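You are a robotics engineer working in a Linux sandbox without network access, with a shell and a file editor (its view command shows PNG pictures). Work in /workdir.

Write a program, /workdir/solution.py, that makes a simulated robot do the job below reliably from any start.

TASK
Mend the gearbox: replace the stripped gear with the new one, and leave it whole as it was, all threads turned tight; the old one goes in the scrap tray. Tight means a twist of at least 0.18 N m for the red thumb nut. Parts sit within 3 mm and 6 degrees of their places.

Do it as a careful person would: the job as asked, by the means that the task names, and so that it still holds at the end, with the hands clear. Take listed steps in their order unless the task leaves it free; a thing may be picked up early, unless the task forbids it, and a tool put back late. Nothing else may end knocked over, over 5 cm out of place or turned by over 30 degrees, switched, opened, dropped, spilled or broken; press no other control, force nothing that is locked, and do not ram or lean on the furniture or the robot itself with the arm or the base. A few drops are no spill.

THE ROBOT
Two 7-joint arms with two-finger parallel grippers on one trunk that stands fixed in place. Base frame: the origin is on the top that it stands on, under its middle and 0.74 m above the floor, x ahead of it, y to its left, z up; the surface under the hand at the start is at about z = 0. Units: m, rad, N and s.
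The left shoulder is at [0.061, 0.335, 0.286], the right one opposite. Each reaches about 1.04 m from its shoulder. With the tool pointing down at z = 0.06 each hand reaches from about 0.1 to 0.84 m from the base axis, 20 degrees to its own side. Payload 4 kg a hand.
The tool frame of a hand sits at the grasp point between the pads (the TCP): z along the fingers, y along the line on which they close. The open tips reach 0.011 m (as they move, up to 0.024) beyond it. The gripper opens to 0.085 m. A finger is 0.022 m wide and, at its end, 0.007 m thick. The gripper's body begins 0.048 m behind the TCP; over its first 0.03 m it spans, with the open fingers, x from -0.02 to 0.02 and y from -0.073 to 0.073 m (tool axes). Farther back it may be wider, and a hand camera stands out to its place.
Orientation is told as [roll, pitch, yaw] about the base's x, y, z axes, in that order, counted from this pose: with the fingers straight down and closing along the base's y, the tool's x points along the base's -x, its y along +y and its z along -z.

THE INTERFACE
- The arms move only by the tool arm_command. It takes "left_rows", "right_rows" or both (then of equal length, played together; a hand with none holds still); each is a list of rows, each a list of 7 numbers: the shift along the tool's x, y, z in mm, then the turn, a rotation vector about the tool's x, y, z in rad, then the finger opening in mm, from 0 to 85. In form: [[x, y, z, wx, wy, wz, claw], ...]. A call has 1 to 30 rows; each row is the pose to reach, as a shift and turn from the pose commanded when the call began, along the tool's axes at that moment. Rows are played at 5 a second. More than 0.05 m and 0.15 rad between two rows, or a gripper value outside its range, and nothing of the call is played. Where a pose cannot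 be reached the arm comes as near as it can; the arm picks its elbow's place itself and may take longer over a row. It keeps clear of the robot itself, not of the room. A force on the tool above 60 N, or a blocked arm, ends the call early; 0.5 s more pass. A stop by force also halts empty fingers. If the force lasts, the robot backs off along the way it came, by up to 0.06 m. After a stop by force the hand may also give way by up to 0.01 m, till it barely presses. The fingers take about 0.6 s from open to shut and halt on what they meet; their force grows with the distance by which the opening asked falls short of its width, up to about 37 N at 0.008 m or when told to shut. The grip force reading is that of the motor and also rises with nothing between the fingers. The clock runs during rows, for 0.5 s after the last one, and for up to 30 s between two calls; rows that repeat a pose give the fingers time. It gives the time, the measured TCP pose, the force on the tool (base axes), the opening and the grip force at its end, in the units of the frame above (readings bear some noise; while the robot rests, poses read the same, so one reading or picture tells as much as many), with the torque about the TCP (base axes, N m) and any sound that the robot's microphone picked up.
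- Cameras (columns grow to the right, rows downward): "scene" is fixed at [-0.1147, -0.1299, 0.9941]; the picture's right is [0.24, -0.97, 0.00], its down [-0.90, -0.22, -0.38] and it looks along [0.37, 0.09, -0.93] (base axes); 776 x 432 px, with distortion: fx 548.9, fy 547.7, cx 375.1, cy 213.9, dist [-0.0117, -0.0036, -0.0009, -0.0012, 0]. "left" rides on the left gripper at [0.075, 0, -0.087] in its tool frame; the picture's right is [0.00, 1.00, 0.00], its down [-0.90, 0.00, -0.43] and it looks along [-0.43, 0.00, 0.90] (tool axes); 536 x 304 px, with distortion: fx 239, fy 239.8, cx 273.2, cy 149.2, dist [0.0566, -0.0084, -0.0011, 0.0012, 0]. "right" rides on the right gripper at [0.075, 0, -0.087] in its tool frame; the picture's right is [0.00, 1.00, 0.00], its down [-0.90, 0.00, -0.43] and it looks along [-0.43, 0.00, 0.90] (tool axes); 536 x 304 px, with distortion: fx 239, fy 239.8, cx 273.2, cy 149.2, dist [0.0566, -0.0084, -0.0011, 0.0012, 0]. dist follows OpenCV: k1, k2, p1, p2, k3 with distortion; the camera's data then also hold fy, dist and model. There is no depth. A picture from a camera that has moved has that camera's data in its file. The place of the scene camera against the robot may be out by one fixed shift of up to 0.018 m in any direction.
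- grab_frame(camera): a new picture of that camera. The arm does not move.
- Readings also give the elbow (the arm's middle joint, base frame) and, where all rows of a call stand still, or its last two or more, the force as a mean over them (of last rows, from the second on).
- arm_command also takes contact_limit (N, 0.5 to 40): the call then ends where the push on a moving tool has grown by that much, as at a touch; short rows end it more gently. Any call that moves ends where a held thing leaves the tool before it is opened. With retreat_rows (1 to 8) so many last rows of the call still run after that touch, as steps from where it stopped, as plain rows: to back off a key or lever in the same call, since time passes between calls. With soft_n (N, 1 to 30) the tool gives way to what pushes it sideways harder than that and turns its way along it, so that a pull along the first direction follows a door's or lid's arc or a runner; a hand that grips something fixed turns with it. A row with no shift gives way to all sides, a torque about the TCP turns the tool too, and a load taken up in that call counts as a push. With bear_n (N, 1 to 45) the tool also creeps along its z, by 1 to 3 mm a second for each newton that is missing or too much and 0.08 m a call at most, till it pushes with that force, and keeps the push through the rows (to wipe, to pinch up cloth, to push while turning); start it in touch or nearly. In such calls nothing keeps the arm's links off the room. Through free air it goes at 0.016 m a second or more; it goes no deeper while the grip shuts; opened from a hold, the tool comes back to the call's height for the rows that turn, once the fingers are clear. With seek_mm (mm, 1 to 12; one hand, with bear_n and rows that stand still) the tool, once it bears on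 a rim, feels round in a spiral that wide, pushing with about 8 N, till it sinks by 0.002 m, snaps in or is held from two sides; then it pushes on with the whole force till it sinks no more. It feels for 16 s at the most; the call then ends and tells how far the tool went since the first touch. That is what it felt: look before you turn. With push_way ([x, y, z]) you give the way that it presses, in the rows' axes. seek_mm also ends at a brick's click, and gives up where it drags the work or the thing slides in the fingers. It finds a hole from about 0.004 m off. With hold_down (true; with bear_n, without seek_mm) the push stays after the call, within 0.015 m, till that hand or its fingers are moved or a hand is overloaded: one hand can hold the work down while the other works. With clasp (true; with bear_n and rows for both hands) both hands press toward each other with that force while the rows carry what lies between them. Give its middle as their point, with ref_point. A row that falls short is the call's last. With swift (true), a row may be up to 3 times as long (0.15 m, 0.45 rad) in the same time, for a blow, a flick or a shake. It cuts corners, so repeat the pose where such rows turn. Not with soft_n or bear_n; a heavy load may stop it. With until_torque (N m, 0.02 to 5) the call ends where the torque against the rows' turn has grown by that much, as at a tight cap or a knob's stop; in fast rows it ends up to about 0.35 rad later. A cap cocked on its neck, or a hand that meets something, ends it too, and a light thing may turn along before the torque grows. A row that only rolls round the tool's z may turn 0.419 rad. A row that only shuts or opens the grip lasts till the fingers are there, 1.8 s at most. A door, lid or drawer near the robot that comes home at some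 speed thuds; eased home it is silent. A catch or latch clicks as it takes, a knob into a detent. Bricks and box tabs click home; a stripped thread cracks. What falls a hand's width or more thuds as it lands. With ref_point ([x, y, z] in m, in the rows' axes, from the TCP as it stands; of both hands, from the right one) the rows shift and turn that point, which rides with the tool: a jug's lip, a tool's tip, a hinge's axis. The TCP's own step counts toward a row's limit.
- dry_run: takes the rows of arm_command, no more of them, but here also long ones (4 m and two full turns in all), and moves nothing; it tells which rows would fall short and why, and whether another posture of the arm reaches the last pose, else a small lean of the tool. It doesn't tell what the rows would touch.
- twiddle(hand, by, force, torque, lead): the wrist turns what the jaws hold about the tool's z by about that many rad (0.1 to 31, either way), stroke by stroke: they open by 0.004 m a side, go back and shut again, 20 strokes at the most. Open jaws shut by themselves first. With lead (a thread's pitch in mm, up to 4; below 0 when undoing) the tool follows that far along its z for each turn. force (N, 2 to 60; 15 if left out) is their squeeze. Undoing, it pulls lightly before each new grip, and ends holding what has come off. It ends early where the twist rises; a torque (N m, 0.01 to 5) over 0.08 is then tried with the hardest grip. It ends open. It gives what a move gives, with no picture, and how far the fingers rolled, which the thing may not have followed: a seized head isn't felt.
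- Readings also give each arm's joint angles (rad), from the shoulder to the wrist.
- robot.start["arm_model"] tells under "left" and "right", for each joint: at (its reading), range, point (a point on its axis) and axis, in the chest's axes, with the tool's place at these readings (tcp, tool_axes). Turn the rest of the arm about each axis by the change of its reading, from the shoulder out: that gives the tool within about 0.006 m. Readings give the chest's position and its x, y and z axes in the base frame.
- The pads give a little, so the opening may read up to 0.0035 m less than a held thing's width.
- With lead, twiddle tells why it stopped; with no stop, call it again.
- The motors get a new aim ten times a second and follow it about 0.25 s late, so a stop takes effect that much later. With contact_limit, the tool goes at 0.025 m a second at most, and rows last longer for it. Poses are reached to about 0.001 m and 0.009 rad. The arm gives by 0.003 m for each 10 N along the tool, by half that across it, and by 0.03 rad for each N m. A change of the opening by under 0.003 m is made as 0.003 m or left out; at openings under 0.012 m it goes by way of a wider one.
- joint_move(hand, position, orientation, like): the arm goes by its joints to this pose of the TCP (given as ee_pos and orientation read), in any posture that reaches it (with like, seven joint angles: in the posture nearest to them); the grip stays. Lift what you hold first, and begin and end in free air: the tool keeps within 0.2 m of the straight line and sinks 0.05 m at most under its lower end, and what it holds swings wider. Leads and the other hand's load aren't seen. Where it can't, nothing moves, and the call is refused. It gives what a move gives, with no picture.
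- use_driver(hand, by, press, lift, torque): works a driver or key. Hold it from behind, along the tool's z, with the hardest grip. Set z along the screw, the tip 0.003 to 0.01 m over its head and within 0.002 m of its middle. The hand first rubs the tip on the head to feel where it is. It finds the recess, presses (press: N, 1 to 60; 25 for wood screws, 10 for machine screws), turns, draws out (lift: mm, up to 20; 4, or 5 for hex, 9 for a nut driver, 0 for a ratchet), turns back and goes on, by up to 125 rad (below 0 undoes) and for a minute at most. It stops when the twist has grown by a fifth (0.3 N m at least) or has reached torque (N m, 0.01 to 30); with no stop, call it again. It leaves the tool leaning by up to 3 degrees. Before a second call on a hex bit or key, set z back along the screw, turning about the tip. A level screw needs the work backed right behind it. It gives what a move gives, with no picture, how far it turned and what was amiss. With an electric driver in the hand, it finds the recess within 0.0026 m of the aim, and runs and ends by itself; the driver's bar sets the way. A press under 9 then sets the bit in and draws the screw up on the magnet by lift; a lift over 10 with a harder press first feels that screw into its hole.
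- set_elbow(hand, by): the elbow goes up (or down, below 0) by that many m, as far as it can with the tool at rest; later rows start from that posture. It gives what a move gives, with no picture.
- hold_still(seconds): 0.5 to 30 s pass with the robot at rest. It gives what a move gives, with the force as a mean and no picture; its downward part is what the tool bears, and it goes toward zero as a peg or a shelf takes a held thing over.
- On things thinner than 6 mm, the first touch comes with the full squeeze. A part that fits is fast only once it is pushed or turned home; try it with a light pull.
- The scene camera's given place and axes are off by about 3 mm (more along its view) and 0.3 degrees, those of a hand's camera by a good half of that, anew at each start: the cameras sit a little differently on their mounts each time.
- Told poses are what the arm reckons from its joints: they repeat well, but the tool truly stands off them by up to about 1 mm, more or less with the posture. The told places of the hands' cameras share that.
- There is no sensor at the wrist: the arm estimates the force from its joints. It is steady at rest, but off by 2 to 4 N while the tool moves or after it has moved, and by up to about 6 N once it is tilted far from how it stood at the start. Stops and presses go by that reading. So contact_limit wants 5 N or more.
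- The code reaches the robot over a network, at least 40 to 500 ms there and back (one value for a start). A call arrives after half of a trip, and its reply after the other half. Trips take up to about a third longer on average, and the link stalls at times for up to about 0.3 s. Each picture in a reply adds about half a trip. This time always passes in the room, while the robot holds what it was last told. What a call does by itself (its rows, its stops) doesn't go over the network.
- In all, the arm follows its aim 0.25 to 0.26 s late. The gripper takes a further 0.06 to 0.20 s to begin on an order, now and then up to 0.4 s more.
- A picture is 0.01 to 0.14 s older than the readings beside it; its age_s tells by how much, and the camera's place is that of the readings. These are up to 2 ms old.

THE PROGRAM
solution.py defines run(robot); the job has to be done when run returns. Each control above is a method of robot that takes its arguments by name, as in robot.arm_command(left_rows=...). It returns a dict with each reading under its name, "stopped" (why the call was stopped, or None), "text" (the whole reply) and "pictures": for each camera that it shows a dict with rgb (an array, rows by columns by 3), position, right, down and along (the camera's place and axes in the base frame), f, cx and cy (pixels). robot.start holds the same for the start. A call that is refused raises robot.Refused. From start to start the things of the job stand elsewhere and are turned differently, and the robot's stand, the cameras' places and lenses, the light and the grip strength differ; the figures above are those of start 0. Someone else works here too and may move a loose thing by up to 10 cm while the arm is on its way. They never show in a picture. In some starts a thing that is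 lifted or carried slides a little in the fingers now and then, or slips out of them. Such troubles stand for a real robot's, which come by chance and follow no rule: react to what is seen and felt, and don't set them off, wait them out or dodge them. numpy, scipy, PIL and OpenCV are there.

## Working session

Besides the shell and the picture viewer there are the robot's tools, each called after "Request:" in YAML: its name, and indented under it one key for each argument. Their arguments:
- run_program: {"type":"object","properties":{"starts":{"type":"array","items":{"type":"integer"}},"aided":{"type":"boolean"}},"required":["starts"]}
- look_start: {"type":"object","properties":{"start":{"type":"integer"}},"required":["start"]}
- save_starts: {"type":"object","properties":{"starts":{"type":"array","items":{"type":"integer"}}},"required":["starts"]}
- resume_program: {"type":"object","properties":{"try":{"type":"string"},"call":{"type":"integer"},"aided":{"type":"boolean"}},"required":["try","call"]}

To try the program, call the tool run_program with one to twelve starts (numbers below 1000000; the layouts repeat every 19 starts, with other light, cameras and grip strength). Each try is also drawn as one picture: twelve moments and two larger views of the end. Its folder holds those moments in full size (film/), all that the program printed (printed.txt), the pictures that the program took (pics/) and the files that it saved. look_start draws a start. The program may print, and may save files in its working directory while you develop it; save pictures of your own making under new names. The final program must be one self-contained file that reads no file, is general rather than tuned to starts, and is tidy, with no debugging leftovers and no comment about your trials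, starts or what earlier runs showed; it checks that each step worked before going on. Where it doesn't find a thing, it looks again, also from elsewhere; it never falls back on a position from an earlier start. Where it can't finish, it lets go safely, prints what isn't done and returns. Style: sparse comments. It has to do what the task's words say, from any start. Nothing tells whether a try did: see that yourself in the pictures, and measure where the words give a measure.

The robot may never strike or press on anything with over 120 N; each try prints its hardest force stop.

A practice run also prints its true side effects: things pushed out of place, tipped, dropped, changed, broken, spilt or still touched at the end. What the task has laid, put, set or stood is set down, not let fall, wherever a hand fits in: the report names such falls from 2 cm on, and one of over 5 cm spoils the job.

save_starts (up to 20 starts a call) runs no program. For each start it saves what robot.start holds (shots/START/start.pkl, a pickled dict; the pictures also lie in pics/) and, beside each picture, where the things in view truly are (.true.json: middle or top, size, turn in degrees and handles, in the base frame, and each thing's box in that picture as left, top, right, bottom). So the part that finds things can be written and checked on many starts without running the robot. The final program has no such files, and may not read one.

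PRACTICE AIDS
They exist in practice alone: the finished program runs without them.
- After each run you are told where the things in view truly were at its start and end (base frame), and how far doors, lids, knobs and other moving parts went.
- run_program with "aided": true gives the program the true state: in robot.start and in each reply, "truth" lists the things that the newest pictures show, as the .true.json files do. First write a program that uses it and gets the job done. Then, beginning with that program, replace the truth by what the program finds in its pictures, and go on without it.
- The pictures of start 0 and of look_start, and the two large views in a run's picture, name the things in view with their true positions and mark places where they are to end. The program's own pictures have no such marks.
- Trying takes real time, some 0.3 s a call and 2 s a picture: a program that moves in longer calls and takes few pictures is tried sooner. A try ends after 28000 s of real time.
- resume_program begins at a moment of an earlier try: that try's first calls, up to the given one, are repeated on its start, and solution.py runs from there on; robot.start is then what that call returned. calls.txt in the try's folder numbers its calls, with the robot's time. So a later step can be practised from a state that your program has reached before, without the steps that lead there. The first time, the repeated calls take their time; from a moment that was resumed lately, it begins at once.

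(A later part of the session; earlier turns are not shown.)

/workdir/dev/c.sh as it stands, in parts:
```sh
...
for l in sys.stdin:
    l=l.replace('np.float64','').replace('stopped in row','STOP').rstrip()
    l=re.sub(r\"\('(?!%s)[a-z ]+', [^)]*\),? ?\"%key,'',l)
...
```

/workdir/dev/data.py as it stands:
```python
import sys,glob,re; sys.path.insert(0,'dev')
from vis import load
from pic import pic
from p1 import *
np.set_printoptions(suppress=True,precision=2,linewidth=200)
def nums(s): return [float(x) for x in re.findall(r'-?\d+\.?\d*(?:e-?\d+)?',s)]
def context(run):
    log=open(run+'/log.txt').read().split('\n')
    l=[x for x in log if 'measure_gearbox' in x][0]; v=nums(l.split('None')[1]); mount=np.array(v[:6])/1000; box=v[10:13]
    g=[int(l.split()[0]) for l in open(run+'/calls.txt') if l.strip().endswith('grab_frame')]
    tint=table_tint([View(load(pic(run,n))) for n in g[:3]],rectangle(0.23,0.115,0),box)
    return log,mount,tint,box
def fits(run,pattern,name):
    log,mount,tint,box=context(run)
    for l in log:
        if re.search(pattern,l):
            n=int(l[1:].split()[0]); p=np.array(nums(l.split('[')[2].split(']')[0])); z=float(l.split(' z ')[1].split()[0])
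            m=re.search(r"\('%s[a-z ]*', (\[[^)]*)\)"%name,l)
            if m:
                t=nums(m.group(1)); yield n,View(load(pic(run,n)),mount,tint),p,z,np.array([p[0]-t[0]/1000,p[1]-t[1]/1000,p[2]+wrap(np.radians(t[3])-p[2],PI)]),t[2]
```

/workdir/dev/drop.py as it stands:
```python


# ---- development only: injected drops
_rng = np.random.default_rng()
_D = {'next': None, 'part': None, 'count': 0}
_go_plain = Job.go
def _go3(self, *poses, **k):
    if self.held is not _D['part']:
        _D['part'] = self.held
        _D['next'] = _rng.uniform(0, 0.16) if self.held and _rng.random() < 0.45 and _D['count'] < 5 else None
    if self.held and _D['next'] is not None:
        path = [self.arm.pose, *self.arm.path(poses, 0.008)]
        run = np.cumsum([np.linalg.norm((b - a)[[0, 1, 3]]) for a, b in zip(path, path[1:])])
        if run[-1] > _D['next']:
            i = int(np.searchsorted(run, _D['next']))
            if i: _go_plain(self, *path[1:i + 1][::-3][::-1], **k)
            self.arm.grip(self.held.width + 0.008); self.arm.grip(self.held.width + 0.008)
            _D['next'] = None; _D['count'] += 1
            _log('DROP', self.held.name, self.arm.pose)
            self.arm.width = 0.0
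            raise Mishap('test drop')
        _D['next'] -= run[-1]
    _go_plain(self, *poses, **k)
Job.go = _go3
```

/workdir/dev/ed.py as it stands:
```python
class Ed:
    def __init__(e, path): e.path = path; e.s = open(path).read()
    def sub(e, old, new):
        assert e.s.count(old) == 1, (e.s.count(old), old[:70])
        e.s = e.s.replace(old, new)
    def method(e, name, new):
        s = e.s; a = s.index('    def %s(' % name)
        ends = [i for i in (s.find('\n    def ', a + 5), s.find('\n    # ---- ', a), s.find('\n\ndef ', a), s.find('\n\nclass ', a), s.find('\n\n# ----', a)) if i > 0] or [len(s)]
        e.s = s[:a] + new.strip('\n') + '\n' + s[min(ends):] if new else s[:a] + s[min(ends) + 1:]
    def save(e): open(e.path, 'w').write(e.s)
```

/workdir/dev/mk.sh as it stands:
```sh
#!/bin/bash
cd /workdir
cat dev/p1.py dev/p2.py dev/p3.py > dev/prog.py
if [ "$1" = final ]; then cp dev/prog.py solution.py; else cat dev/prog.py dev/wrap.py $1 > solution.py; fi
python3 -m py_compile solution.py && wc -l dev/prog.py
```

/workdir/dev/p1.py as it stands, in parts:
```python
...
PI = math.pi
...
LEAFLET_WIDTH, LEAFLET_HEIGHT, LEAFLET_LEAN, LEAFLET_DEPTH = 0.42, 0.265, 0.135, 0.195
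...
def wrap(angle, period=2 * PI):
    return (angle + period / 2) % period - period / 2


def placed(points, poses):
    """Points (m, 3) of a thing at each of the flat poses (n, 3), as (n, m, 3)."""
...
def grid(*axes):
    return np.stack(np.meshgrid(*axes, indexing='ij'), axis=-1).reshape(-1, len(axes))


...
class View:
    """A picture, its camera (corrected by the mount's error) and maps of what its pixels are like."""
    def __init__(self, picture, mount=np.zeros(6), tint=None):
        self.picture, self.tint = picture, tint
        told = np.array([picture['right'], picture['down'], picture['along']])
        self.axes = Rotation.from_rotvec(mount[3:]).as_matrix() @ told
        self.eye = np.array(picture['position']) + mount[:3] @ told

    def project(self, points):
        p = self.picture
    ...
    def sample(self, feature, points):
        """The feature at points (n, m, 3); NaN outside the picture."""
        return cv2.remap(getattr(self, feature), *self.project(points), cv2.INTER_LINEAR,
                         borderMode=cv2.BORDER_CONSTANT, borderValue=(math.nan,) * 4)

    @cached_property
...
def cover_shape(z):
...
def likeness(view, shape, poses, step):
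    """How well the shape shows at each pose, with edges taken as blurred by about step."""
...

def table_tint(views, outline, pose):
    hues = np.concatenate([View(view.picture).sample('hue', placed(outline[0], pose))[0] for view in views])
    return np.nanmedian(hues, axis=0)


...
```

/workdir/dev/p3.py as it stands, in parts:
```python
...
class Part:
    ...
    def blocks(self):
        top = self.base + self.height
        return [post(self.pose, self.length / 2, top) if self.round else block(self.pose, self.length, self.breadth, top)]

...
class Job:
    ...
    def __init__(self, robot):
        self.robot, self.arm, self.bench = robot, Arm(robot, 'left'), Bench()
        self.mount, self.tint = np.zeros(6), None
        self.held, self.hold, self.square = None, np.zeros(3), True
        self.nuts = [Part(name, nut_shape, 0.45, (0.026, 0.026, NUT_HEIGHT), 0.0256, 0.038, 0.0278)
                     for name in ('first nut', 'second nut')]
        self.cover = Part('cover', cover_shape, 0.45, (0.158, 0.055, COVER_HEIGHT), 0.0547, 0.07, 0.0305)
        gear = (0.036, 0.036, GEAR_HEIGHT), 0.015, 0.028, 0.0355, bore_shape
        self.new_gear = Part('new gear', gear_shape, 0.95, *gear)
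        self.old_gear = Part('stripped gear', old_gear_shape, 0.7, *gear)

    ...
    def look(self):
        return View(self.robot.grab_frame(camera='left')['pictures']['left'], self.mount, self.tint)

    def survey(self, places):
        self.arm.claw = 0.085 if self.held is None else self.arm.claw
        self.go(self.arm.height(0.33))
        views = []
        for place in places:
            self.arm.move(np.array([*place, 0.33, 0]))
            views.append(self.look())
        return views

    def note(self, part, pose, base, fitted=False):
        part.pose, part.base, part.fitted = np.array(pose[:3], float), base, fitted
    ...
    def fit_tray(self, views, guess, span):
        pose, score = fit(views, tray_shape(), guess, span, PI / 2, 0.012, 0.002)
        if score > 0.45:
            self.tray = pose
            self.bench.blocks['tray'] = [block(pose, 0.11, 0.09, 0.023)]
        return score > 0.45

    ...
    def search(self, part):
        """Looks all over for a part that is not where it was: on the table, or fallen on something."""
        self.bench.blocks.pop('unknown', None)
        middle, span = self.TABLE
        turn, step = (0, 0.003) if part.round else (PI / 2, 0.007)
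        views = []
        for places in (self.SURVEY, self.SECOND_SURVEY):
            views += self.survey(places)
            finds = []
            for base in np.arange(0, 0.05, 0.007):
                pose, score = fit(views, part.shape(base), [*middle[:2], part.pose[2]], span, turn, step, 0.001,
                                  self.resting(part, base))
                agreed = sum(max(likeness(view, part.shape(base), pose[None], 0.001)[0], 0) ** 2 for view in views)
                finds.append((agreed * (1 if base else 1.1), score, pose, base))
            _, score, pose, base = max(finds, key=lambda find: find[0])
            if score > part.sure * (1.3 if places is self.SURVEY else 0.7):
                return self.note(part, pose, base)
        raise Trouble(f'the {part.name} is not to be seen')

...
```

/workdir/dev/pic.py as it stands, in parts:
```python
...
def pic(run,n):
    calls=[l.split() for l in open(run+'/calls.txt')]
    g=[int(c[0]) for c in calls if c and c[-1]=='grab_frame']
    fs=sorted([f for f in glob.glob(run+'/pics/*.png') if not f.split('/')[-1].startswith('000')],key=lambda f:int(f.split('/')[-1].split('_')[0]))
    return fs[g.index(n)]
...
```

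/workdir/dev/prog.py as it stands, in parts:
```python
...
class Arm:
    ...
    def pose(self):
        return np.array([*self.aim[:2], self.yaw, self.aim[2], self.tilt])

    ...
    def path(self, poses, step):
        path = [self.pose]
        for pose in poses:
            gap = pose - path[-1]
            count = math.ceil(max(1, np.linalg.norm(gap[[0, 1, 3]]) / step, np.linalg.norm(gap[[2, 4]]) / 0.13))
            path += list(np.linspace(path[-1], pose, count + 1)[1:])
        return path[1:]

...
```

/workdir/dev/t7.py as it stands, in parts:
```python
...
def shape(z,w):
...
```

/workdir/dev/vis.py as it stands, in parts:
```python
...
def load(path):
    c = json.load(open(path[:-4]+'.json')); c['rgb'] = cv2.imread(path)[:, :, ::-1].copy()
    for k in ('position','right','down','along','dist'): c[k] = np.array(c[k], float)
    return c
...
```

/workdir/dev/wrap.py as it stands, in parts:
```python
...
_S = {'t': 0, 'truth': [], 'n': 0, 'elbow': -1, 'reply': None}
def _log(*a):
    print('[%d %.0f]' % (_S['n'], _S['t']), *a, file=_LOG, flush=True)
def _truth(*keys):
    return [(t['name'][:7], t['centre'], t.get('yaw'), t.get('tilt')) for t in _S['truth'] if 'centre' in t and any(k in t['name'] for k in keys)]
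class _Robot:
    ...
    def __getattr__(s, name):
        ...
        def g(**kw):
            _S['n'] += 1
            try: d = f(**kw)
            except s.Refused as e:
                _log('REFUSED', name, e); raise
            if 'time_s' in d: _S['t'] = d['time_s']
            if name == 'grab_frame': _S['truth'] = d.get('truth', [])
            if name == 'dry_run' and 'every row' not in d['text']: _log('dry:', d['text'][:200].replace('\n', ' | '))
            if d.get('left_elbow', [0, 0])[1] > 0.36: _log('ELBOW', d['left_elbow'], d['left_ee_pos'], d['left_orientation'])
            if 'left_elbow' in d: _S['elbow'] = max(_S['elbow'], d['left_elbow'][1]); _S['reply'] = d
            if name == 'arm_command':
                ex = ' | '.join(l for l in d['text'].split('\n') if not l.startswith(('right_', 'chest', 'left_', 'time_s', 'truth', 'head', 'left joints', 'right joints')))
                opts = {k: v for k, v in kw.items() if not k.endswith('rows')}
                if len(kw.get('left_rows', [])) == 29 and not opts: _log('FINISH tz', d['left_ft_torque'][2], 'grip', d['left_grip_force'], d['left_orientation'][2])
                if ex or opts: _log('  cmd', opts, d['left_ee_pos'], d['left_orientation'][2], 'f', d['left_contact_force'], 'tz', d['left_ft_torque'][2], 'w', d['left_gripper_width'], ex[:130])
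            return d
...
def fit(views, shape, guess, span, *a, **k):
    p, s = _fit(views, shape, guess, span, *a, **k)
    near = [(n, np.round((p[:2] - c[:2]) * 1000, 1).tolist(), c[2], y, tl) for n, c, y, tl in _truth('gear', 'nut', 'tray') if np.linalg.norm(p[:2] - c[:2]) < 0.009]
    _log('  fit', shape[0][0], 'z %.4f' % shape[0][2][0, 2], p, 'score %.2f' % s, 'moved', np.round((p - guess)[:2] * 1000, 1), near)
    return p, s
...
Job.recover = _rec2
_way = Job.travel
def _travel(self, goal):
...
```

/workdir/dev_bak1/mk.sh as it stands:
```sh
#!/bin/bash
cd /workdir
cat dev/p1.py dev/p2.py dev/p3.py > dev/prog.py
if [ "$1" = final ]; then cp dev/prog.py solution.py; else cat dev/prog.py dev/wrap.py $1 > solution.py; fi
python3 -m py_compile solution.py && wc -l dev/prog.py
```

```bash
cd /workdir; python3 - <<'EOF'
import sys; sys.path.insert(0,'dev')
from ed import Ed
e = Ed('dev/p1.py')
e.sub("""        self.eye = np.array(picture['position']) + mount[:3] @ told
""", """        self.eye = np.array(picture['position']) + mount[:3] @ told
        self.mask = np.zeros(picture['rgb'].shape[:2], np.float32)
""")
e.sub('''        """The feature at points (n, m, 3); NaN outside the picture."""
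        return cv2.remap(getattr(self, feature), *self.project(points), cv2.INTER_LINEAR,
                         borderMode=cv2.BORDER_CONSTANT, borderValue=(math.nan,) * 4)
''', '''        """The feature at points (n, m, 3); NaN outside the picture and where it is masked."""
        return cv2.remap((getattr(self, feature).T + self.mask.T).T, *self.project(points), cv2.INTER_LINEAR,
                         borderMode=cv2.BORDER_CONSTANT, borderValue=(math.nan,) * 4)

    def mask_out(self, points):
        pixels = np.stack(self.project(points), axis=-1).reshape(-1, 2).round().astype(np.int32)
        cv2.fillConvexPoly(self.mask, cv2.convexHull(pixels), math.nan)
''')
e.sub('''def table_tint(''', '''def agreement(views, shape, pose):
    """How well the shape shows at the pose, over all the views that take in that place."""
    cover = sum(np.isfinite(view.sample('light', placed(shape[0][2], pose))).mean() for view in views)
    return sum(max(likeness(view, shape, pose[None], 0.001)[0], 0) ** 2 for view in views) / (cover + 0.5)


def table_tint('''.replace('cover', 'sights'))
e.save()
e = Ed('dev/p3.py')
e.sub("""                agreed = sum(max(likeness(view, part.shape(base), pose[None], 0.001)[0], 0) ** 2 for view in views)
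                finds.append((agreed * (1 if base else 1.1), score, pose, base))
""", """                finds.append((agreement(views, part.shape(base), pose) * (1 if base else 1.1), score, pose, base))
""")
e.sub("""        return View(self.robot.grab_frame(camera='left')['pictures']['left'], self.mount, self.tint)
""", """        view = View(self.robot.grab_frame(camera='left')['pictures']['left'], self.mount, self.tint)
        if self.leaflet is not None:
            view.mask_out(self.leaflet)
        return view
""")
e.sub("self.mount, self.tint = np.zeros(6), None", "self.mount, self.tint, self.leaflet = np.zeros(6), None, None")
e.sub("""        if score > 0.45:
            self.bench.blocks['leaflet']""", """        if score > 0.45:
            face = grid(np.linspace(0, 1, 20), np.linspace(-0.5, 0.5, 20))[:, [0, 1, 0]]
            self.leaflet = placed(face * [LEAFLET_LEAN, LEAFLET_WIDTH, LEAFLET_HEIGHT], foot)
            self.bench.blocks['leaflet']""")
e.save()
e = Ed('dev/wrap.py')
e.sub("            if name == 'grab_frame': _S['truth'] = d.get('truth', [])", """            if name == 'grab_frame':
                _S['truth'] = d.get('truth', []); _S.setdefault('seen', []).extend(_truth('nut', 'new', 'cover', 'stripped'))""")
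e.sub("_way = Job.travel", """_search = Job.search
def _search2(self, part):
    _S['seen'] = []; key = {'cover': 'gearbox', 'new gear': 'new gea', 'stripped gear': 'strippe'}.get(part.name, 'red thu')
    try: _search(self, part)
    finally: _log('SEARCHED', part.name, part.pose, part.base, 'truth', sorted({str(t[1:]) for t in _S['seen'] if t[0] == key}))
Job.search = _search2
_way = Job.travel""")
e.save()
EOF
dev/mk.sh dev/drop.py; cat > dev/t8.py <<'EOF'
from data import *
run='runs/025_start7'
log,mount,tint,box=context(run)
foot=np.array(nums([l for l in log if 'fit table' in l][0].split('[')[2].split(']')[0]))
face = grid(np.linspace(0, 1, 20), np.linspace(-0.5, 0.5, 20))[:, [0, 1, 0]]
L=placed(face * [LEAFLET_LEAN, LEAFLET_WIDTH, LEAFLET_HEIGHT], foot)
ims=[]
V=[]
for n in (275,277,279,282,240,220):
    v=View(load(pic(run,n)),mount,tint); v.mask_out(L); V.append(v)
    im=v.picture['rgb'][...,::-1].copy(); im[np.isnan(v.mask)]//=3; ims.append(im)
cv2.imwrite('pics/t.png',np.vstack([np.hstack(ims[:3]),np.hstack(ims[3:])]))
for z in (-0.028,-0.014,0,0.014):
    p,s=fit(V[:3],cover_shape(z),[0.17,-0.22,2.5],0.05,PI/2,0.007,0.001); print(z,p,s,agreement(V[:3],cover_shape(z),p))
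p,s=fit(V[:3],cover_shape(0.035),[0.157,-0.04,1.53],0.01,0.1,0.007,0.001); print(p,s,agreement(V[:3],cover_shape(0.035),p))
EOF
python3 dev/t8.py
```

```text
1139 dev/prog.py
-0.028 [ 0.17 -0.23  3.51] 0.6951482 0.32215404510498047
-0.014 [ 0.17 -0.18  2.6 ] 0.5166737 0.1335662454366684
0 [ 0.22 -0.23  2.93] 0.31413332 0.06563145418961842
0.014 [ 0.21 -0.23  3.02] 0.30613643 0.06245691577593485
[ 0.16 -0.04  1.52] 0.77089703 0.21399845679601034
```

View /workdir/pics/t.png

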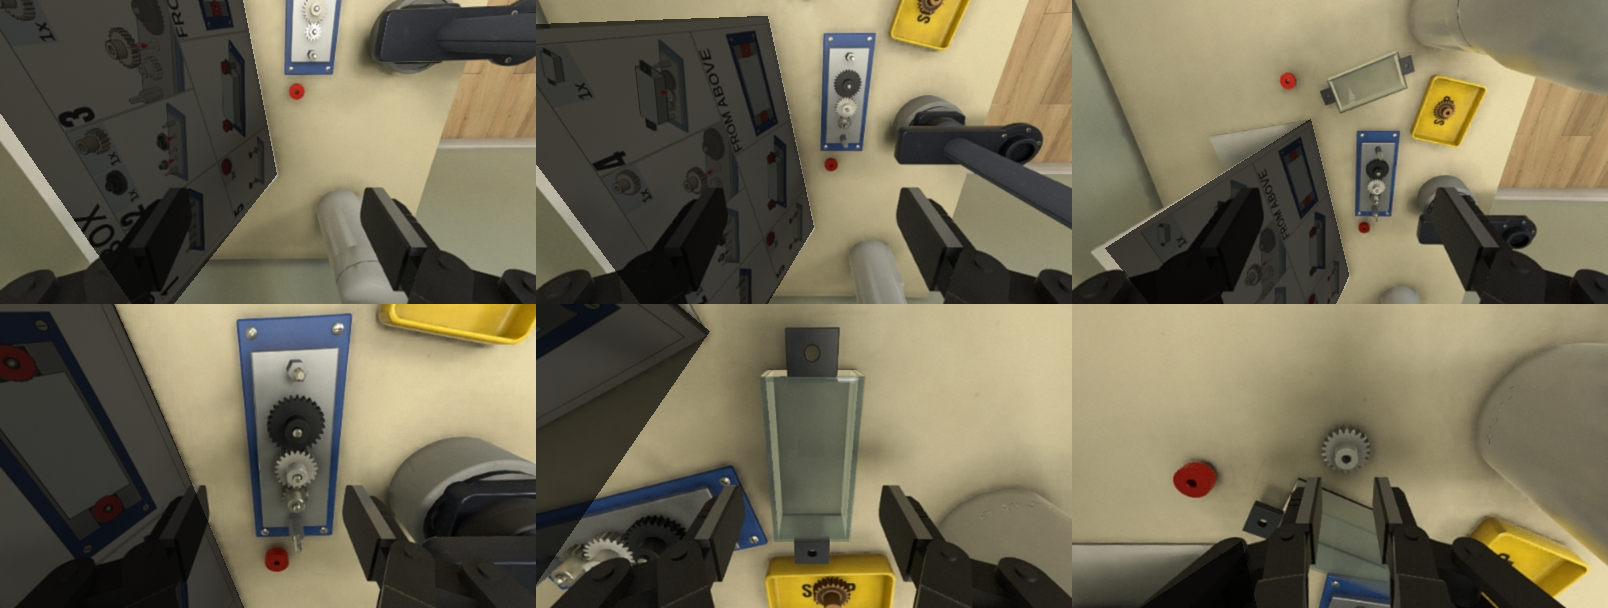

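```bash
cd /workdir; python3 - <<'EOF'
import sys; sys.path.insert(0,'dev')
from ed import Ed
e = Ed('dev/p3.py')
e.sub("""        view = View(self.robot.grab_frame(camera='left')['pictures']['left'], self.mount, self.tint)
        if self.leaflet is not None:
            view.mask_out(self.leaflet)
        return view
""", """        return View(self.robot.grab_frame(camera='left')['pictures']['left'], self.mount, self.tint)
""")
e.sub("""            views.append(self.look())
""", """            views.append(self.look())
            if self.leaflet is not None:
                views[-1].mask_out(self.leaflet)
""")
e.save()
EOF
dev/mk.sh dev/drop.py
```

```text
1138 dev/prog.py
```

Request:
run_program:
  starts: [0,1,2,3,5,8,9,10]
  aided: true

```text
start 0: the program ran to its end; ended at 1169 s after 374 calls; force stops 0; side effects: none; picture: runs/027_start0/film.png
truly, at the start (base frame, m): steel pinion middle [0.19, -0.007, 0.024], turned -77.0 degrees; drive gear middle [0.19, -0.072, 0.024], turned -84.0 degrees; new gear middle [0.112, 0.124, 0.01], turned -161.0 degrees; gearbox cover middle [0.19, -0.045, 0.028], turned -90.0 degrees; red thumb nut middle [0.19, 0.023, 0.05], turned -90.0 degrees; red thumb nut middle [0.19, -0.113, 0.05], turned -90.0 degrees; stripped gear middle [0.19, -0.034, 0.024], turned -90.0 degrees; scrap tray top [0.188, -0.22, 0.004], turned -98.0 degrees; leaflet middle [0.411, -0.157, 0.133], turned -105.0 degrees; leaflet middle [0.524, -0.655, 0.133], turned -90.0 degrees; red card box left lid wing middle [0.292, -0.558, 0.002], turned to 0.0 degrees (shut 90.0, open 0.0); red card box lid flap middle [0.362, -0.655, 0.002], turned to 0.0 degrees (shut 90.0, open 0.0); scrap tray middle [0.188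, -0.22, 0.011], turned -98.0 degrees; red card box left back ear middle [0.212, -0.548, 0.002], turned to 0.0 degrees (shut 90.0, open 0.0); red card box lid middle [0.29, -0.655, 0.002], turned to -0.0 degrees (shut 90.0, open 0.0)
truly, at the end (base frame, m): steel pinion middle [0.19, -0.007, 0.024], turned -77.0 degrees; drive gear middle [0.19, -0.072, 0.024], turned -84.0 degrees; new gear middle [0.112, 0.124, 0.01], turned -161.0 degrees; gearbox cover middle [0.293, 0.015, 0.028], turned -67.0 degrees; red thumb nut middle [0.1, -0.086, 0.008], turned -111.0 degrees; red thumb nut middle [0.1, -0.129, 0.008], turned -110.0 degrees; stripped gear middle [0.19, -0.034, 0.024], turned -91.0 degrees; scrap tray top [0.188, -0.22, 0.004], turned -98.0 degrees; leaflet middle [0.412, -0.157, 0.133], turned -105.0 degrees; red card box back wall middle [0.213, -0.655, 0.002], turned to -0.0 degrees (shut 90.0, open 0.0); red card box right back ear middle [0.212, -0.762, 0.002], turned to 0.0 degrees (shut 90.0, open 0.0); red card box lid middle [0.29, -0.655, 0.002], turned to -0.0 degrees (shut 90.0, open 0.0); red card box right lid wing middle [0.292, -0.752, 0.002], turned to 0.0 degrees (shut 90.0, open 0.0); red card box middle [0.13, -0.655, 0.002], turned -90.0 degrees; red card box right side middle [0.13, -0.762, 0.002], turned to 0.0 degrees (shut 90.0, open 0.0); red card box lid flap middle [0.362, -0.655, 0.002], turned to 0.0 degrees (shut 90.0, open 0.0)
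truly, parts that move: red card box left lid wing turns from 90 (shut) to 0 (open) degrees: 0 at the start, 0 to 0 on the way, 0 at the end; red card box lid flap turns from 90 (shut) to 0 (open) degrees: 0 at the start, 0 to 0 on the way, 0 at the end; red card box left back ear turns from 90 (shut) to 0 (open) degrees: 0 at the start, 0 to 0 on the way, 0 at the end; red card box lid turns from 90 (shut) to 0 (open) degrees: -0 at the start, -0 to -0 on the way, -0 at the end; red card box back wall turns from 90 (shut) to 0 (open) degrees: -0 at the start, -0 to -0 on the way, -0 at the end; red card box right back ear turns from 90 (shut) to 0 (open) degrees: 0 at the start, 0 to 0 on the way, 0 at the end; red card box right lid wing turns from 90 (shut) to 0 (open) degrees: 0 at the start, 0 to 0 on the way, 0 at the end; red card box right side turns from 90 (shut) to 0 (open) degrees: 0 at the start, 0 to 0 on the way, 0 at the end
test drop; trying again
Stopped: the cover cannot be gripped. Not done: taking the cover off, finding the stripped gear, scrapping the stripped gear, fitting the new gear, putting the cover on, tightening the first nut, tightening the second nut.
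elbow y max 0.356 cpu 1353

start 1: the program ran to its end; ended at 558 s after 304 calls; force stops 0; side effects: none; picture: runs/027_start1/film.png
truly, at the start (base frame, m): steel pinion middle [0.19, -0.057, 0.024], turned -77.0 degrees; drive gear middle [0.19, -0.122, 0.024], turned -84.0 degrees; new gear middle [0.088, -0.241, 0.01], turned 110.0 degrees; gearbox cover middle [0.19, -0.095, 0.028], turned -90.0 degrees; red thumb nut middle [0.19, -0.027, 0.05], turned -90.0 degrees; red thumb nut middle [0.19, -0.163, 0.05], turned -90.0 degrees; stripped gear middle [0.19, -0.084, 0.024], turned -90.0 degrees; scrap tray top [0.197, -0.302, 0.004], turned -82.0 degrees; leaflet middle [0.524, -0.705, 0.133], turned -90.0 degrees; leaflet middle [0.438, -0.198, 0.133], turned -83.0 degrees; red card box lid flap middle [0.362, -0.705, 0.002], turned to 0.0 degrees (shut 90.0, open 0.0); red card box left lid wing middle [0.292, -0.608, 0.002], turned to 0.0 degrees (shut 90.0, open 0.0); red card box lid middle [0.29, -0.705, 0.002], turned to -0.0 degrees (shut 90.0, open 0.0); red card box left back ear middle [0.212, -0.598, 0.002], turned to 0.0 degrees (shut 90.0, open 0.0); red card box right lid wing middle [0.292, -0.802, 0.002], turned to 0.0 degrees (shut 90.0, open 0.0); red card box back wall middle [0.213, -0.705, 0.002], turned to -0.0 degrees (shut 90.0, open 0.0)
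truly, at the end (base frame, m): steel pinion middle [0.19, -0.057, 0.024], turned -77.0 degrees; drive gear middle [0.19, -0.122, 0.024], turned -84.0 degrees; new gear middle [0.088, -0.241, 0.01], turned 110.0 degrees; gearbox cover middle [0.296, 0.079, 0.028], turned -65.0 degrees; red thumb nut middle [0.13, -0.075, 0.008], turned -66.0 degrees; red thumb nut middle [0.1, -0.114, 0.008], turned -102.0 degrees; stripped gear middle [0.19, -0.084, 0.024], turned -90.0 degrees; scrap tray top [0.197, -0.302, 0.004], turned -82.0 degrees; red card box back wall middle [0.213, -0.705, 0.002], turned to -0.0 degrees (shut 90.0, open 0.0); red card box lid middle [0.29, -0.705, 0.002], turned to -0.0 degrees (shut 90.0, open 0.0); red card box middle [0.131, -0.705, 0.002], turned -90.0 degrees; red card box left back ear middle [0.212, -0.598, 0.002], turned to 0.0 degrees (shut 90.0, open 0.0); red card box right back ear middle [0.212, -0.812, 0.002], turned to 0.0 degrees (shut 90.0, open 0.0); red card box left lid wing middle [0.292, -0.608, 0.002], turned to 0.0 degrees (shut 90.0, open 0.0); red card box right lid wing middle [0.292, -0.802, 0.002], turned to 0.0 degrees (shut 90.0, open 0.0); leaflet middle [0.438, -0.198, 0.133], turned -83.0 degrees
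truly, parts that move: red card box lid flap turns from 90 (shut) to 0 (open) degrees: 0 at the start, 0 to 0 on the way, 0 at the end; red card box left lid wing turns from 90 (shut) to 0 (open) degrees: 0 at the start, 0 to 0 on the way, 0 at the end; red card box lid turns from 90 (shut) to 0 (open) degrees: -0 at the start, -0 to -0 on the way, -0 at the end; red card box left back ear turns from 90 (shut) to 0 (open) degrees: 0 at the start, 0 to 0 on the way, 0 at the end; red card box right lid wing turns from 90 (shut) to 0 (open) degrees: 0 at the start, 0 to 0 on the way, 0 at the end; red card box back wall turns from 90 (shut) to 0 (open) degrees: -0 at the start, -0 to -0 on the way, -0 at the end; red card box right back ear turns from 90 (shut) to 0 (open) degrees: 0 at the start, 0 to 0 on the way, 0 at the end; red card box left side turns from 90 (shut) to 0 (open) degrees: 0 at the start, 0 to 0 on the way, 0 at the end
test drop; trying again
test drop; trying again
the hand did not get where it was sent; trying again
the hand did not get where it was sent; trying again
the hand did not get where it was sent; trying again
the hand did not get where it was sent; trying again
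the hand did not get where it was sent; trying again
the hand did not get where it was sent; trying again
the hand did not get where it was sent; trying again
the hand did not get where it was sent; trying again
the hand did not get where it was sent; trying again
the hand did not get where it was sent; trying again
the hand did not get where it was sent; trying again
Stopped: taking the cover off keeps going wrong. Not done: taking the cover off, finding the stripped gear, scrapping the stripped gear, fitting the new gear, putting the cover on, tightening the first nut, tightening the second nut.
elbow y max 0.3749 cpu 168

start 2: the program ran to its end; ended at 1603 s after 784 calls; force stops 0; side effects: none; picture: runs/027_start2/film.png
truly, at the start (base frame, m): steel pinion middle [0.19, -0.057, 0.024], turned -77.0 degrees; drive gear middle [0.19, -0.122, 0.024], turned -84.0 degrees; new gear middle [0.258, -0.114, 0.01], turned -82.0 degrees; gearbox cover middle [0.19, -0.095, 0.028], turned -90.0 degrees; red thumb nut middle [0.19, -0.027, 0.05], turned -90.0 degrees; red thumb nut middle [0.19, -0.163, 0.05], turned -90.0 degrees; stripped gear middle [0.19, -0.084, 0.024], turned -90.0 degrees; scrap tray top [0.205, -0.268, 0.004], turned -3.0 degrees; leaflet middle [0.425, -0.182, 0.133], turned -100.0 degrees; leaflet middle [0.524, -0.705, 0.133], turned -90.0 degrees; red card box left lid wing middle [0.292, -0.608, 0.002], turned to 0.0 degrees (shut 90.0, open 0.0); gear pack middle [0.207, -0.49, 0.01], turned 7.0 degrees; red card box lid flap middle [0.362, -0.705, 0.002], turned to 0.0 degrees (shut 90.0, open 0.0); red card box left back ear middle [0.212, -0.598, 0.002], turned to 0.0 degrees (shut 90.0, open 0.0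); red card box lid middle [0.29, -0.705, 0.002], turned to -0.0 degrees (shut 90.0, open 0.0); red card box back wall middle [0.213, -0.705, 0.002], turned to -0.0 degrees (shut 90.0, open 0.0)
truly, at the end (base frame, m): steel pinion middle [0.19, -0.057, 0.024], turned -77.0 degrees; drive gear middle [0.19, -0.122, 0.024], turned -84.0 degrees; new gear middle [0.19, -0.085, 0.024], turned -108.0 degrees; gearbox cover middle [0.19, -0.095, 0.028], turned -90.0 degrees; red thumb nut middle [0.28, -0.084, 0.008], turned -14.0 degrees; stripped gear middle [0.207, -0.271, 0.014], turned -76.0 degrees; scrap tray top [0.205, -0.268, 0.004], turned -3.0 degrees; red card box back wall middle [0.213, -0.705, 0.002], turned to -0.0 degrees (shut 90.0, open 0.0); leaflet middle [0.425, -0.182, 0.133], turned -100.0 degrees; red card box lid middle [0.29, -0.705, 0.002], turned to -0.0 degrees (shut 90.0, open 0.0); red card box middle [0.13, -0.705, 0.002], turned -90.0 degrees; red card box left back ear middle [0.212, -0.598, 0.002], turned to 0.0 degrees (shut 90.0, open 0.0); red card box right back ear middle [0.212, -0.812, 0.002], turned to 0.0 degrees (shut 90.0, open 0.0); red card box left lid wing middle [0.292, -0.608, 0.002], turned to 0.0 degrees (shut 90.0, open 0.0); red card box right lid wing middle [0.292, -0.802, 0.002], turned to 0.0 degrees (shut 90.0, open 0.0); red card box left side middle [0.13, -0.598, 0.002], turned to 0.0 degrees (shut 90.0, open 0.0)
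truly, parts that move: red card box left lid wing turns from 90 (shut) to 0 (open) degrees: 0 at the start, 0 to 0 on the way, 0 at the end; red card box lid flap turns from 90 (shut) to 0 (open) degrees: 0 at the start, 0 to 0 on the way, 0 at the end; red card box left back ear turns from 90 (shut) to 0 (open) degrees: 0 at the start, 0 to 0 on the way, 0 at the end; red card box lid turns from 90 (shut) to 0 (open) degrees: -0 at the start, -0 to -0 on the way, -0 at the end; red card box back wall turns from 90 (shut) to 0 (open) degrees: -0 at the start, -0 to -0 on the way, -0 at the end; red card box right back ear turns from 90 (shut) to 0 (open) degrees: 0 at the start, 0 to 0 on the way, 0 at the end; red card box right lid wing turns from 90 (shut) to 0 (open) degrees: 0 at the start, 0 to 0 on the way, 0 at the end; red card box left side turns from 90 (shut) to 0 (open) degrees: 0 at the start, 0 to 0 on the way, 0 at the end
test drop; trying again
test drop; trying again
the first nut slipped out; trying again
test drop; trying again
test drop; trying again
test drop; trying again
the second nut does not take the thread; trying again
the second nut does not take the thread; trying again
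the second nut has slid in the fingers; trying again
the second nut does not take the thread; trying again
the second nut does not take the thread; trying again
the second nut does not take the thread; trying again
the second nut has slid in the fingers; trying again
the second nut does not take the thread; trying again
the second nut does not take the thread; trying again
the second nut does not take the thread; trying again
the second nut does not take the thread; trying again
Stopped: tightening the second nut keeps going wrong. Not done: tightening the second nut.
elbow y max 0.3781 cpu 70

start 3: the program ran to its end; ended at 633 s after 377 calls; force stops 0; side effects: none; picture: runs/027_start3/film.png
truly, at the start (base frame, m): steel pinion middle [0.14, -0.007, 0.024], turned -77.0 degrees; drive gear middle [0.14, -0.072, 0.024], turned -84.0 degrees; new gear middle [0.226, -0.08, 0.01], turned -94.0 degrees; gearbox cover middle [0.14, -0.045, 0.028], turned -90.0 degrees; red thumb nut middle [0.14, 0.023, 0.05], turned -90.0 degrees; red thumb nut middle [0.14, -0.113, 0.05], turned -90.0 degrees; stripped gear middle [0.14, -0.034, 0.024], turned -90.0 degrees; scrap tray top [0.022, -0.186, 0.004], turned -124.0 degrees; leaflet middle [0.474, -0.655, 0.133], turned -90.0 degrees; leaflet middle [0.388, -0.049, 0.133], turned -83.0 degrees; red card box lid flap middle [0.312, -0.655, 0.002], turned to 0.0 degrees (shut 90.0, open 0.0); red card box left lid wing middle [0.242, -0.558, 0.002], turned to 0.0 degrees (shut 90.0, open 0.0); red card box lid middle [0.24, -0.655, 0.002], turned to -0.0 degrees (shut 90.0, open 0.0)
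truly, at the end (base frame, m): steel pinion middle [0.14, -0.007, 0.024], turned -77.0 degrees; drive gear middle [0.14, -0.072, 0.024], turned -84.0 degrees; new gear middle [0.226, -0.08, 0.01], turned -94.0 degrees; gearbox cover middle [0.204, -0.206, 0.016], turned -105.0 degrees; red thumb nut middle [0.219, -0.01, 0.008], turned -50.0 degrees; red thumb nut middle [0.16, 0.08, 0.008], turned -97.0 degrees; stripped gear middle [0.094, -0.147, 0.012], turned 103.0 degrees; scrap tray top [0.022, -0.187, 0.004], turned -124.0 degrees; leaflet middle [0.388, -0.049, 0.133], turned -83.0 degrees; red card box lid middle [0.24, -0.655, 0.002], turned to -0.0 degrees (shut 90.0, open 0.0); red card box right lid wing middle [0.242, -0.752, 0.002], turned to 0.0 degrees (shut 90.0, open 0.0); leaflet middle [0.474, -0.655, 0.133], turned -90.0 degrees; red card box back wall middle [0.163, -0.655, 0.002], turned to -0.0 degrees (shut 90.0, open 0.0); red card box right back ear middle [0.162, -0.762, 0.002], turned to 0.0 degrees (shut 90.0, open 0.0); red card box lid flap middle [0.312, -0.655, 0.002], turned to 0.0 degrees (shut 90.0, open 0.0); red card box left lid wing middle [0.242, -0.558, 0.002], turned to 0.0 degrees (shut 90.0, open 0.0)
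truly, parts that move: red card box lid flap turns from 90 (shut) to 0 (open) degrees: 0 at the start, 0 to 0 on the way, 0 at the end; red card box left lid wing turns from 90 (shut) to 0 (open) degrees: 0 at the start, 0 to 0 on the way, 0 at the end; red card box lid turns from 90 (shut) to 0 (open) degrees: -0 at the start, -0 to -0 on the way, -0 at the end; red card box right back ear turns from 90 (shut) to 0 (open) degrees: 0 at the start, 0 to 0 on the way, 0 at the end; red card box right side turns from 90 (shut) to 0 (open) degrees: 0 at the start, 0 to 0 on the way, 0 at the end; red card box left side turns from 90 (shut) to 0 (open) degrees: 0 at the start, 0 to 0 on the way, 0 at the end; red card box left front ear turns from 90 (shut) to 0 (open) degrees: -0 at the start, -0 to -0 on the way, -0 at the end; red card box back wall turns from 90 (shut) to 0 (open) degrees: -0 at the start, -0 to -0 on the way, -0 at the end
test drop; trying again
Stopped: the stripped gear cannot be gripped. Not done: scrapping the stripped gear, fitting the new gear, putting the cover on, tightening the first nut, tightening the second nut.
elbow y max 0.3592 cpu 52

start 5: the program ran to its end; ended at 587 s after 294 calls; force stops 0; side effects: none; picture: runs/027_start5/film.png
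truly, at the start (base frame, m): steel pinion middle [0.14, -0.007, 0.024], turned -77.0 degrees; drive gear middle [0.14, -0.072, 0.024], turned -84.0 degrees; new gear middle [0.221, 0.017, 0.01], turned 75.0 degrees; gearbox cover middle [0.14, -0.045, 0.028], turned -90.0 degrees; red thumb nut middle [0.14, 0.023, 0.05], turned -90.0 degrees; red thumb nut middle [0.14, -0.113, 0.05], turned -90.0 degrees; stripped gear middle [0.14, -0.034, 0.024], turned -90.0 degrees; scrap tray top [0.038, -0.167, 0.004], turned -80.0 degrees; leaflet middle [0.406, -0.157, 0.133], turned -86.0 degrees; gear pack middle [0.157, -0.44, 0.01], turned 7.0 degrees
truly, at the end (base frame, m): 
truly, parts that move: red card box lid turns from 90 (shut) to 0 (open) degrees: -0 at the start, -0 to -0 on the way, -0 at the end; red card box lid flap turns from 90 (shut) to 0 (open) degrees: 0 at the start, 0 to 0 on the way, 0 at the end; red card box left lid wing turns from 90 (shut) to 0 (open) degrees: 0 at the start, 0 to 0 on the way, 0 at the end
test drop; trying again
test drop; trying again
test drop; trying again
Stopped: the cover cannot be gripped. Not done: taking the cover off, finding the stripped gear, scrapping the stripped gear, fitting the new gear, putting the cover on, tightening the first nut, tightening the second nut.
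elbow y max 0.354 cpu 58

start 8: the program ran to its end; ended at 774 s after 386 calls; force stops 0; side effects: none; picture: runs/027_start8/film.png
truly, at the start (base frame, m): steel pinion middle [0.14, -0.007, 0.024], turned -77.0 degrees; drive gear middle [0.14, -0.072, 0.024], turned -84.0 degrees; gearbox cover middle [0.14, -0.045, 0.028], turned -90.0 degrees; red thumb nut middle [0.14, 0.023, 0.05], turned -90.0 degrees; red thumb nut middle [0.14, -0.113, 0.05], turned -90.0 degrees; stripped gear middle [0.14, -0.034, 0.024], turned -90.0 degrees; leaflet middle [0.377, -0.104, 0.133], turned -94.0 degrees
truly, at the end (base frame, m): steel pinion middle [0.14, -0.007, 0.024], turned -77.0 degrees; drive gear middle [0.14, -0.072, 0.024], turned -84.0 degrees; gearbox cover middle [0.205, 0.095, 0.016], turned -60.0 degrees; red thumb nut middle [0.22, -0.039, 0.008], turned -78.0 degrees; red thumb nut middle [0.22, -0.084, 0.008], turned -87.0 degrees; stripped gear middle [0.118, -0.143, 0.015], turned 33.0 degrees; scrap tray top [0.156, -0.22, 0.004], turned 179.0 degrees; leaflet middle [0.377, -0.104, 0.133], turned -94.0 degrees; red card box lid middle [0.24, -0.655, 0.002], turned to -0.0 degrees (shut 90.0, open 0.0); red card box right lid wing middle [0.242, -0.752, 0.002], turned to 0.0 degrees (shut 90.0, open 0.0); leaflet middle [0.474, -0.655, 0.133], turned -90.0 degrees; red card box back wall middle [0.163, -0.655, 0.002], turned to -0.0 degrees (shut 90.0, open 0.0); red card box right back ear middle [0.162, -0.762, 0.002], turned to 0.0 degrees (shut 90.0, open 0.0); red card box lid flap middle [0.312, -0.655, 0.002], turned to 0.0 degrees (shut 90.0, open 0.0); red card box left lid wing middle [0.242, -0.558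, 0.002], turned to 0.0 degrees (shut 90.0, open 0.0); red card box middle [0.081, -0.655, 0.002], turned -90.0 degrees
truly, parts that move: red card box lid turns from 90 (shut) to 0 (open) degrees: -0 at the start, -0 to -0 on the way, -0 at the end; red card box back wall turns from 90 (shut) to 0 (open) degrees: -0 at the start, -0 to -0 on the way, -0 at the end; red card box left lid wing turns from 90 (shut) to 0 (open) degrees: 0 at the start, 0 to 0 on the way, 0 at the end; red card box left back ear turns from 90 (shut) to 0 (open) degrees: 0 at the start, 0 to 0 on the way, 0 at the end; red card box lid flap turns from 90 (shut) to 0 (open) degrees: 0 at the start, 0 to 0 on the way, 0 at the end; red card box left side turns from 90 (shut) to 0 (open) degrees: 0 at the start, 0 to 0 on the way, 0 at the end; red card box right lid wing turns from 90 (shut) to 0 (open) degrees: 0 at the start, 0 to 0 on the way, 0 at the end; red card box right back ear turns from 90 (shut) to 0 (open) degrees: 0 at the start, 0 to 0 on the way, 0 at the end
the stripped gear slipped out; trying again
Stopped: the stripped gear cannot be gripped. Not done: scrapping the stripped gear, fitting the new gear, putting the cover on, tightening the first nut, tightening the second nut.
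elbow y max 0.367 cpu 56

start 9: the program ran to its end; ended at 630 s after 367 calls; force stops 0; side effects: none; picture: runs/027_start9/film.png
truly, at the start (base frame, m): steel pinion middle [0.14, -0.007, 0.024], turned -77.0 degrees; drive gear middle [0.14, -0.072, 0.024], turned -84.0 degrees; new gear middle [0.138, 0.17, 0.01], turned -93.0 degrees; gearbox cover middle [0.14, -0.045, 0.028], turned -90.0 degrees; red thumb nut middle [0.14, 0.023, 0.05], turned -90.0 degrees; red thumb nut middle [0.14, -0.113, 0.05], turned -90.0 degrees; stripped gear middle [0.14, -0.034, 0.024], turned -90.0 degrees; scrap tray top [0.059, -0.199, 0.004], turned -92.0 degrees; leaflet middle [0.358, -0.006, 0.133], turned -82.0 degrees
truly, at the end (base frame, m): steel pinion middle [0.14, -0.007, 0.024], turned -81.0 degrees; drive gear middle [0.14, -0.073, 0.024], turned -88.0 degrees; new gear middle [0.138, 0.17, 0.01], turned -93.0 degrees; gearbox cover middle [0.205, -0.204, 0.016], turned -105.0 degrees; red thumb nut middle [0.159, 0.08, 0.008], turned -110.0 degrees; red thumb nut middle [0.22, -0.085, 0.008], turned -82.0 degrees; stripped gear middle [0.05, -0.124, 0.012], turned -109.0 degrees; scrap tray top [0.059, -0.199, 0.004], turned -92.0 degrees; leaflet middle [0.358, -0.006, 0.133], turned -82.0 degrees; red card box lid middle [0.24, -0.655, 0.002], turned to -0.0 degrees (shut 90.0, open 0.0); red card box right lid wing middle [0.242, -0.752, 0.002], turned to 0.0 degrees (shut 90.0, open 0.0); leaflet middle [0.474, -0.655, 0.133], turned -90.0 degrees; red card box back wall middle [0.163, -0.655, 0.002], turned to -0.0 degrees (shut 90.0, open 0.0); red card box right back ear middle [0.162, -0.762, 0.002], turned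 to 0.0 degrees (shut 90.0, open 0.0); red card box lid flap middle [0.312, -0.655, 0.002], turned to 0.0 degrees (shut 90.0, open 0.0); red card box left lid wing middle [0.242, -0.558, 0.002], turned to 0.0 degrees (shut 90.0, open 0.0)
truly, parts that move: red card box lid turns from 90 (shut) to 0 (open) degrees: -0 at the start, -0 to -0 on the way, -0 at the end; red card box right lid wing turns from 90 (shut) to 0 (open) degrees: 0 at the start, 0 to 0 on the way, 0 at the end; red card box back wall turns from 90 (shut) to 0 (open) degrees: -0 at the start, -0 to -0 on the way, -0 at the end; red card box right back ear turns from 90 (shut) to 0 (open) degrees: 0 at the start, 0 to 0 on the way, 0 at the end; red card box lid flap turns from 90 (shut) to 0 (open) degrees: 0 at the start, 0 to 0 on the way, 0 at the end; red card box left lid wing turns from 90 (shut) to 0 (open) degrees: 0 at the start, 0 to 0 on the way, 0 at the end; red card box left back ear turns from 90 (shut) to 0 (open) degrees: 0 at the start, 0 to 0 on the way, 0 at the end; red card box left side turns from 90 (shut) to 0 (open) degrees: 0 at the start, 0 to 0 on the way, 0 at the end
test drop; trying again
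Stopped: the stripped gear cannot be gripped. Not done: scrapping the stripped gear, fitting the new gear, putting the cover on, tightening the first nut, tightening the second nut.
elbow y max 0.3488 cpu 50

start 10: the program ran to its end; ended at 556 s after 252 calls; force stops 0; side effects: none; picture: runs/027_start10/film.png
truly, at the start (base frame, m): steel pinion middle [0.19, -0.057, 0.024], turned -77.0 degrees; drive gear middle [0.19, -0.122, 0.024], turned -84.0 degrees; new gear middle [0.165, 0.142, 0.01], turned 144.0 degrees; gearbox cover middle [0.19, -0.095, 0.028], turned -90.0 degrees; red thumb nut middle [0.19, -0.027, 0.05], turned -90.0 degrees; red thumb nut middle [0.19, -0.163, 0.05], turned -90.0 degrees; stripped gear middle [0.19, -0.084, 0.024], turned -90.0 degrees; leaflet middle [0.386, -0.194, 0.133], turned -98.0 degrees; scrap tray middle [0.178, -0.291, 0.011], turned -96.0 degrees; gear pack middle [0.207, -0.49, 0.01], turned 7.0 degrees; red card box left lid wing middle [0.292, -0.608, 0.002], turned to 0.0 degrees (shut 90.0, open 0.0); leaflet middle [0.524, -0.705, 0.133], turned -90.0 degrees; motor pack middle [0.112, -0.49, 0.012], turned -6.0 degrees
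truly, at the end (base frame, m): steel pinion middle [0.19, -0.057, 0.024], turned -77.0 degrees; drive gear middle [0.19, -0.122, 0.024], turned -84.0 degrees; new gear middle [0.165, 0.142, 0.01], turned 144.0 degrees; gearbox cover middle [0.189, -0.094, 0.028], turned -90.0 degrees; red thumb nut middle [0.111, -0.09, 0.008], turned -88.0 degrees; red thumb nut middle [0.101, -0.129, 0.008], turned -108.0 degrees; stripped gear middle [0.19, -0.084, 0.024], turned -90.0 degrees; scrap tray top [0.178, -0.291, 0.004], turned -96.0 degrees; leaflet middle [0.386, -0.194, 0.133], turned -98.0 degrees; red card box back wall middle [0.213, -0.705, 0.002], turned to -0.0 degrees (shut 90.0, open 0.0); red card box lid middle [0.29, -0.705, 0.002], turned to -0.0 degrees (shut 90.0, open 0.0); red card box middle [0.131, -0.705, 0.002], turned -90.0 degrees; red card box left back ear middle [0.212, -0.598, 0.002], turned to 0.0 degrees (shut 90.0, open 0.0); red card box right back ear middle [0.212, -0.812, 0.002], turned to 0.0 degrees (shut 90.0, open 0.0); red card box left lid wing middle [0.292, -0.608, 0.002], turned to 0.0 degrees (shut 90.0, open 0.0); red card box right lid wing middle [0.292, -0.802, 0.002], turned to 0.0 degrees (shut 90.0, open 0.0)
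truly, parts that move: red card box left lid wing turns from 90 (shut) to 0 (open) degrees: 0 at the start, 0 to 0 on the way, 0 at the end; red card box lid turns from 90 (shut) to 0 (open) degrees: -0 at the start, -0 to -0 on the way, -0 at the end; red card box lid flap turns from 90 (shut) to 0 (open) degrees: 0 at the start, 0 to 0 on the way, 0 at the end; red card box back wall turns from 90 (shut) to 0 (open) degrees: -0 at the start, -0 to -0 on the way, -0 at the end; red card box left back ear turns from 90 (shut) to 0 (open) degrees: 0 at the start, 0 to 0 on the way, 0 at the end; red card box right back ear turns from 90 (shut) to 0 (open) degrees: 0 at the start, 0 to 0 on the way, 0 at the end; red card box right lid wing turns from 90 (shut) to 0 (open) degrees: 0 at the start, 0 to 0 on the way, 0 at the end
test drop; trying again
test drop; trying again
Stopped: the cover cannot be gripped. Not done: taking the cover off, finding the stripped gear, scrapping the stripped gear, fitting the new gear, putting the cover on, tightening the first nut, tightening the second nut.
elbow y max 0.3499 cpu 177
```

```bash
cd /workdir; for r in runs/027*; do echo "== $r"; grep "DROP\|SEARCHED\|left the tool" $r/log.txt | sed 's/np.float64//g; s/stopped in row.*//' | cut -c1-260 | awk '/DROP|cmd/{n=0} {if(n<2)print; n++}'; done
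```

```text
== runs/027_start0
[175 347] DROP cover [ 0.2316 -0.002   1.6905  0.1068  0.    ]
[195 401] SEARCHED cover [ 0.1286 -0.1574  1.9155] 0.0 truth ['([0.293, 0.015, 0.028], -67.0, 90)']
== runs/027_start1
[92 178] DROP first nut [ 0.1308 -0.0747  2.1373  0.0802  0.    ]
[101 186] SEARCHED first nut [ 0.13   -0.074   2.1373] 0.0 truth ['([0.13, -0.075, 0.008], -66.0, 0)', '([0.19, -0.163, 0.05], -90.0, 0)']
[181 345] DROP cover [ 0.2144 -0.0085  1.9936  0.1072  0.    ]
[201 397] SEARCHED cover [ 0.2009 -0.1333  1.573 ] 0.042 truth ['([0.296, 0.079, 0.028], -65.0, 90)']
== runs/027_start10
[92 175] DROP first nut [ 0.1111 -0.0908  1.7782  0.0746  0.    ]
[101 184] SEARCHED first nut [ 0.11   -0.09    1.7782] 0.0 truth ['([0.111, -0.09, 0.008], -88.0, 0)', '([0.19, -0.163, 0.05], -90.0, 0)']
[180 338] DROP cover [ 0.1895 -0.095   1.5643  0.0931  0.    ]
[189 346] SEARCHED cover [ 0.1511 -0.0781  0.9774] 0.007 truth ['([0.19, -0.095, 0.028], -90.0, 0)']
== runs/027_start2
[162 372] DROP second nut [ 0.117  -0.1485  1.8631  0.0747  0.    ]
[171 385] SEARCHED second nut [ 0.091  -0.173   1.8631] 0.0 truth []
[252 539] DROP first nut [ 0.1004 -0.1004  1.6629  0.0735  0.    ]
[261 551] SEARCHED first nut [ 0.1    -0.099   1.6629] 0.0 truth []
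[270 572]   cmd {} [0.1524, -0.0584, 0.0887] 2.271 f [0.3, 0.3, -0.8] tz -0.03 w 0.0 
[290 604] SEARCHED first nut [0.277 0.323 2.271] 0.0 truth ['([0.284, 0.312, 0.013], 61.0, 90)']
[337 720] DROP first nut [ 0.2852  0.2691  2.9421  0.0747 -0.13  ]
[357 752] SEARCHED first nut [0.283  0.268  2.9421] 0.0 truth []
[384 815] DROP first nut [ 0.2219 -0.0475  2.4817  0.0963  0.    ]
[393 827] SEARCHED first nut [ 0.253  -0.062   2.4817] 0.0 truth []
[499 1080] DROP second nut [ 0.1405 -0.1703  2.1947  0.0862  0.    ]
[508 1093] SEARCHED second nut [ 0.126  -0.166   2.1947] 0.0 truth ['([0.125, -0.166, 0.008], 26.0, 180)', '([0.19, -0.027, 0.051], -170.0, 0)']
== runs/027_start3
[192 362] DROP stripped gear [ 0.0894 -0.1026  1.5687  0.0853  0.    ]
[212 385] SEARCHED stripped gear [ 0.219  -0.011   1.5687] 0.007 truth ['([0.094, -0.147, 0.012], 103.0, 125)']
== runs/027_start5
[92 194] DROP first nut [0.1408 0.0155 3.1237 0.0963 0.    ]
[101 206] SEARCHED first nut [ 0.148  -0.022   3.1237] 0.042 truth ['([0.14, -0.113, 0.05], -90.0, 0)', '([0.147, -0.021, 0.051], 37.0, 180)']
[183 381] DROP second nut [ 0.1611 -0.0448  2.741   0.0854  0.    ]
[192 392] SEARCHED second nut [ 0.228 -0.047  2.741] 0.0 truth []
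[202 415] DROP cover [ 0.1908 -0.1244  1.5716  0.1013  0.    ]
[211 424] SEARCHED cover [ 0.19   -0.1108  1.0532] 0.0 truth []
== runs/027_start8
[187 410]   cmd {} [0.153, -0.1775, 0.0958] 1.841 f [0.0, 1.4, -0.6] tz 0.01 w 0.0 
[207 440] SEARCHED stripped gear [ 0.22  -0.039  1.841] 0.007 truth ['([0.118, -0.143, 0.015], 33.0, 0)']
== runs/027_start9
[192 368] DROP stripped gear [ 0.0933 -0.1261  2.4501  0.0954  0.    ]
[212 392] SEARCHED stripped gear [0.16   0.078  2.4501] 0.007 truth ['([0.05, -0.124, 0.012], -109.0, 129)']
```

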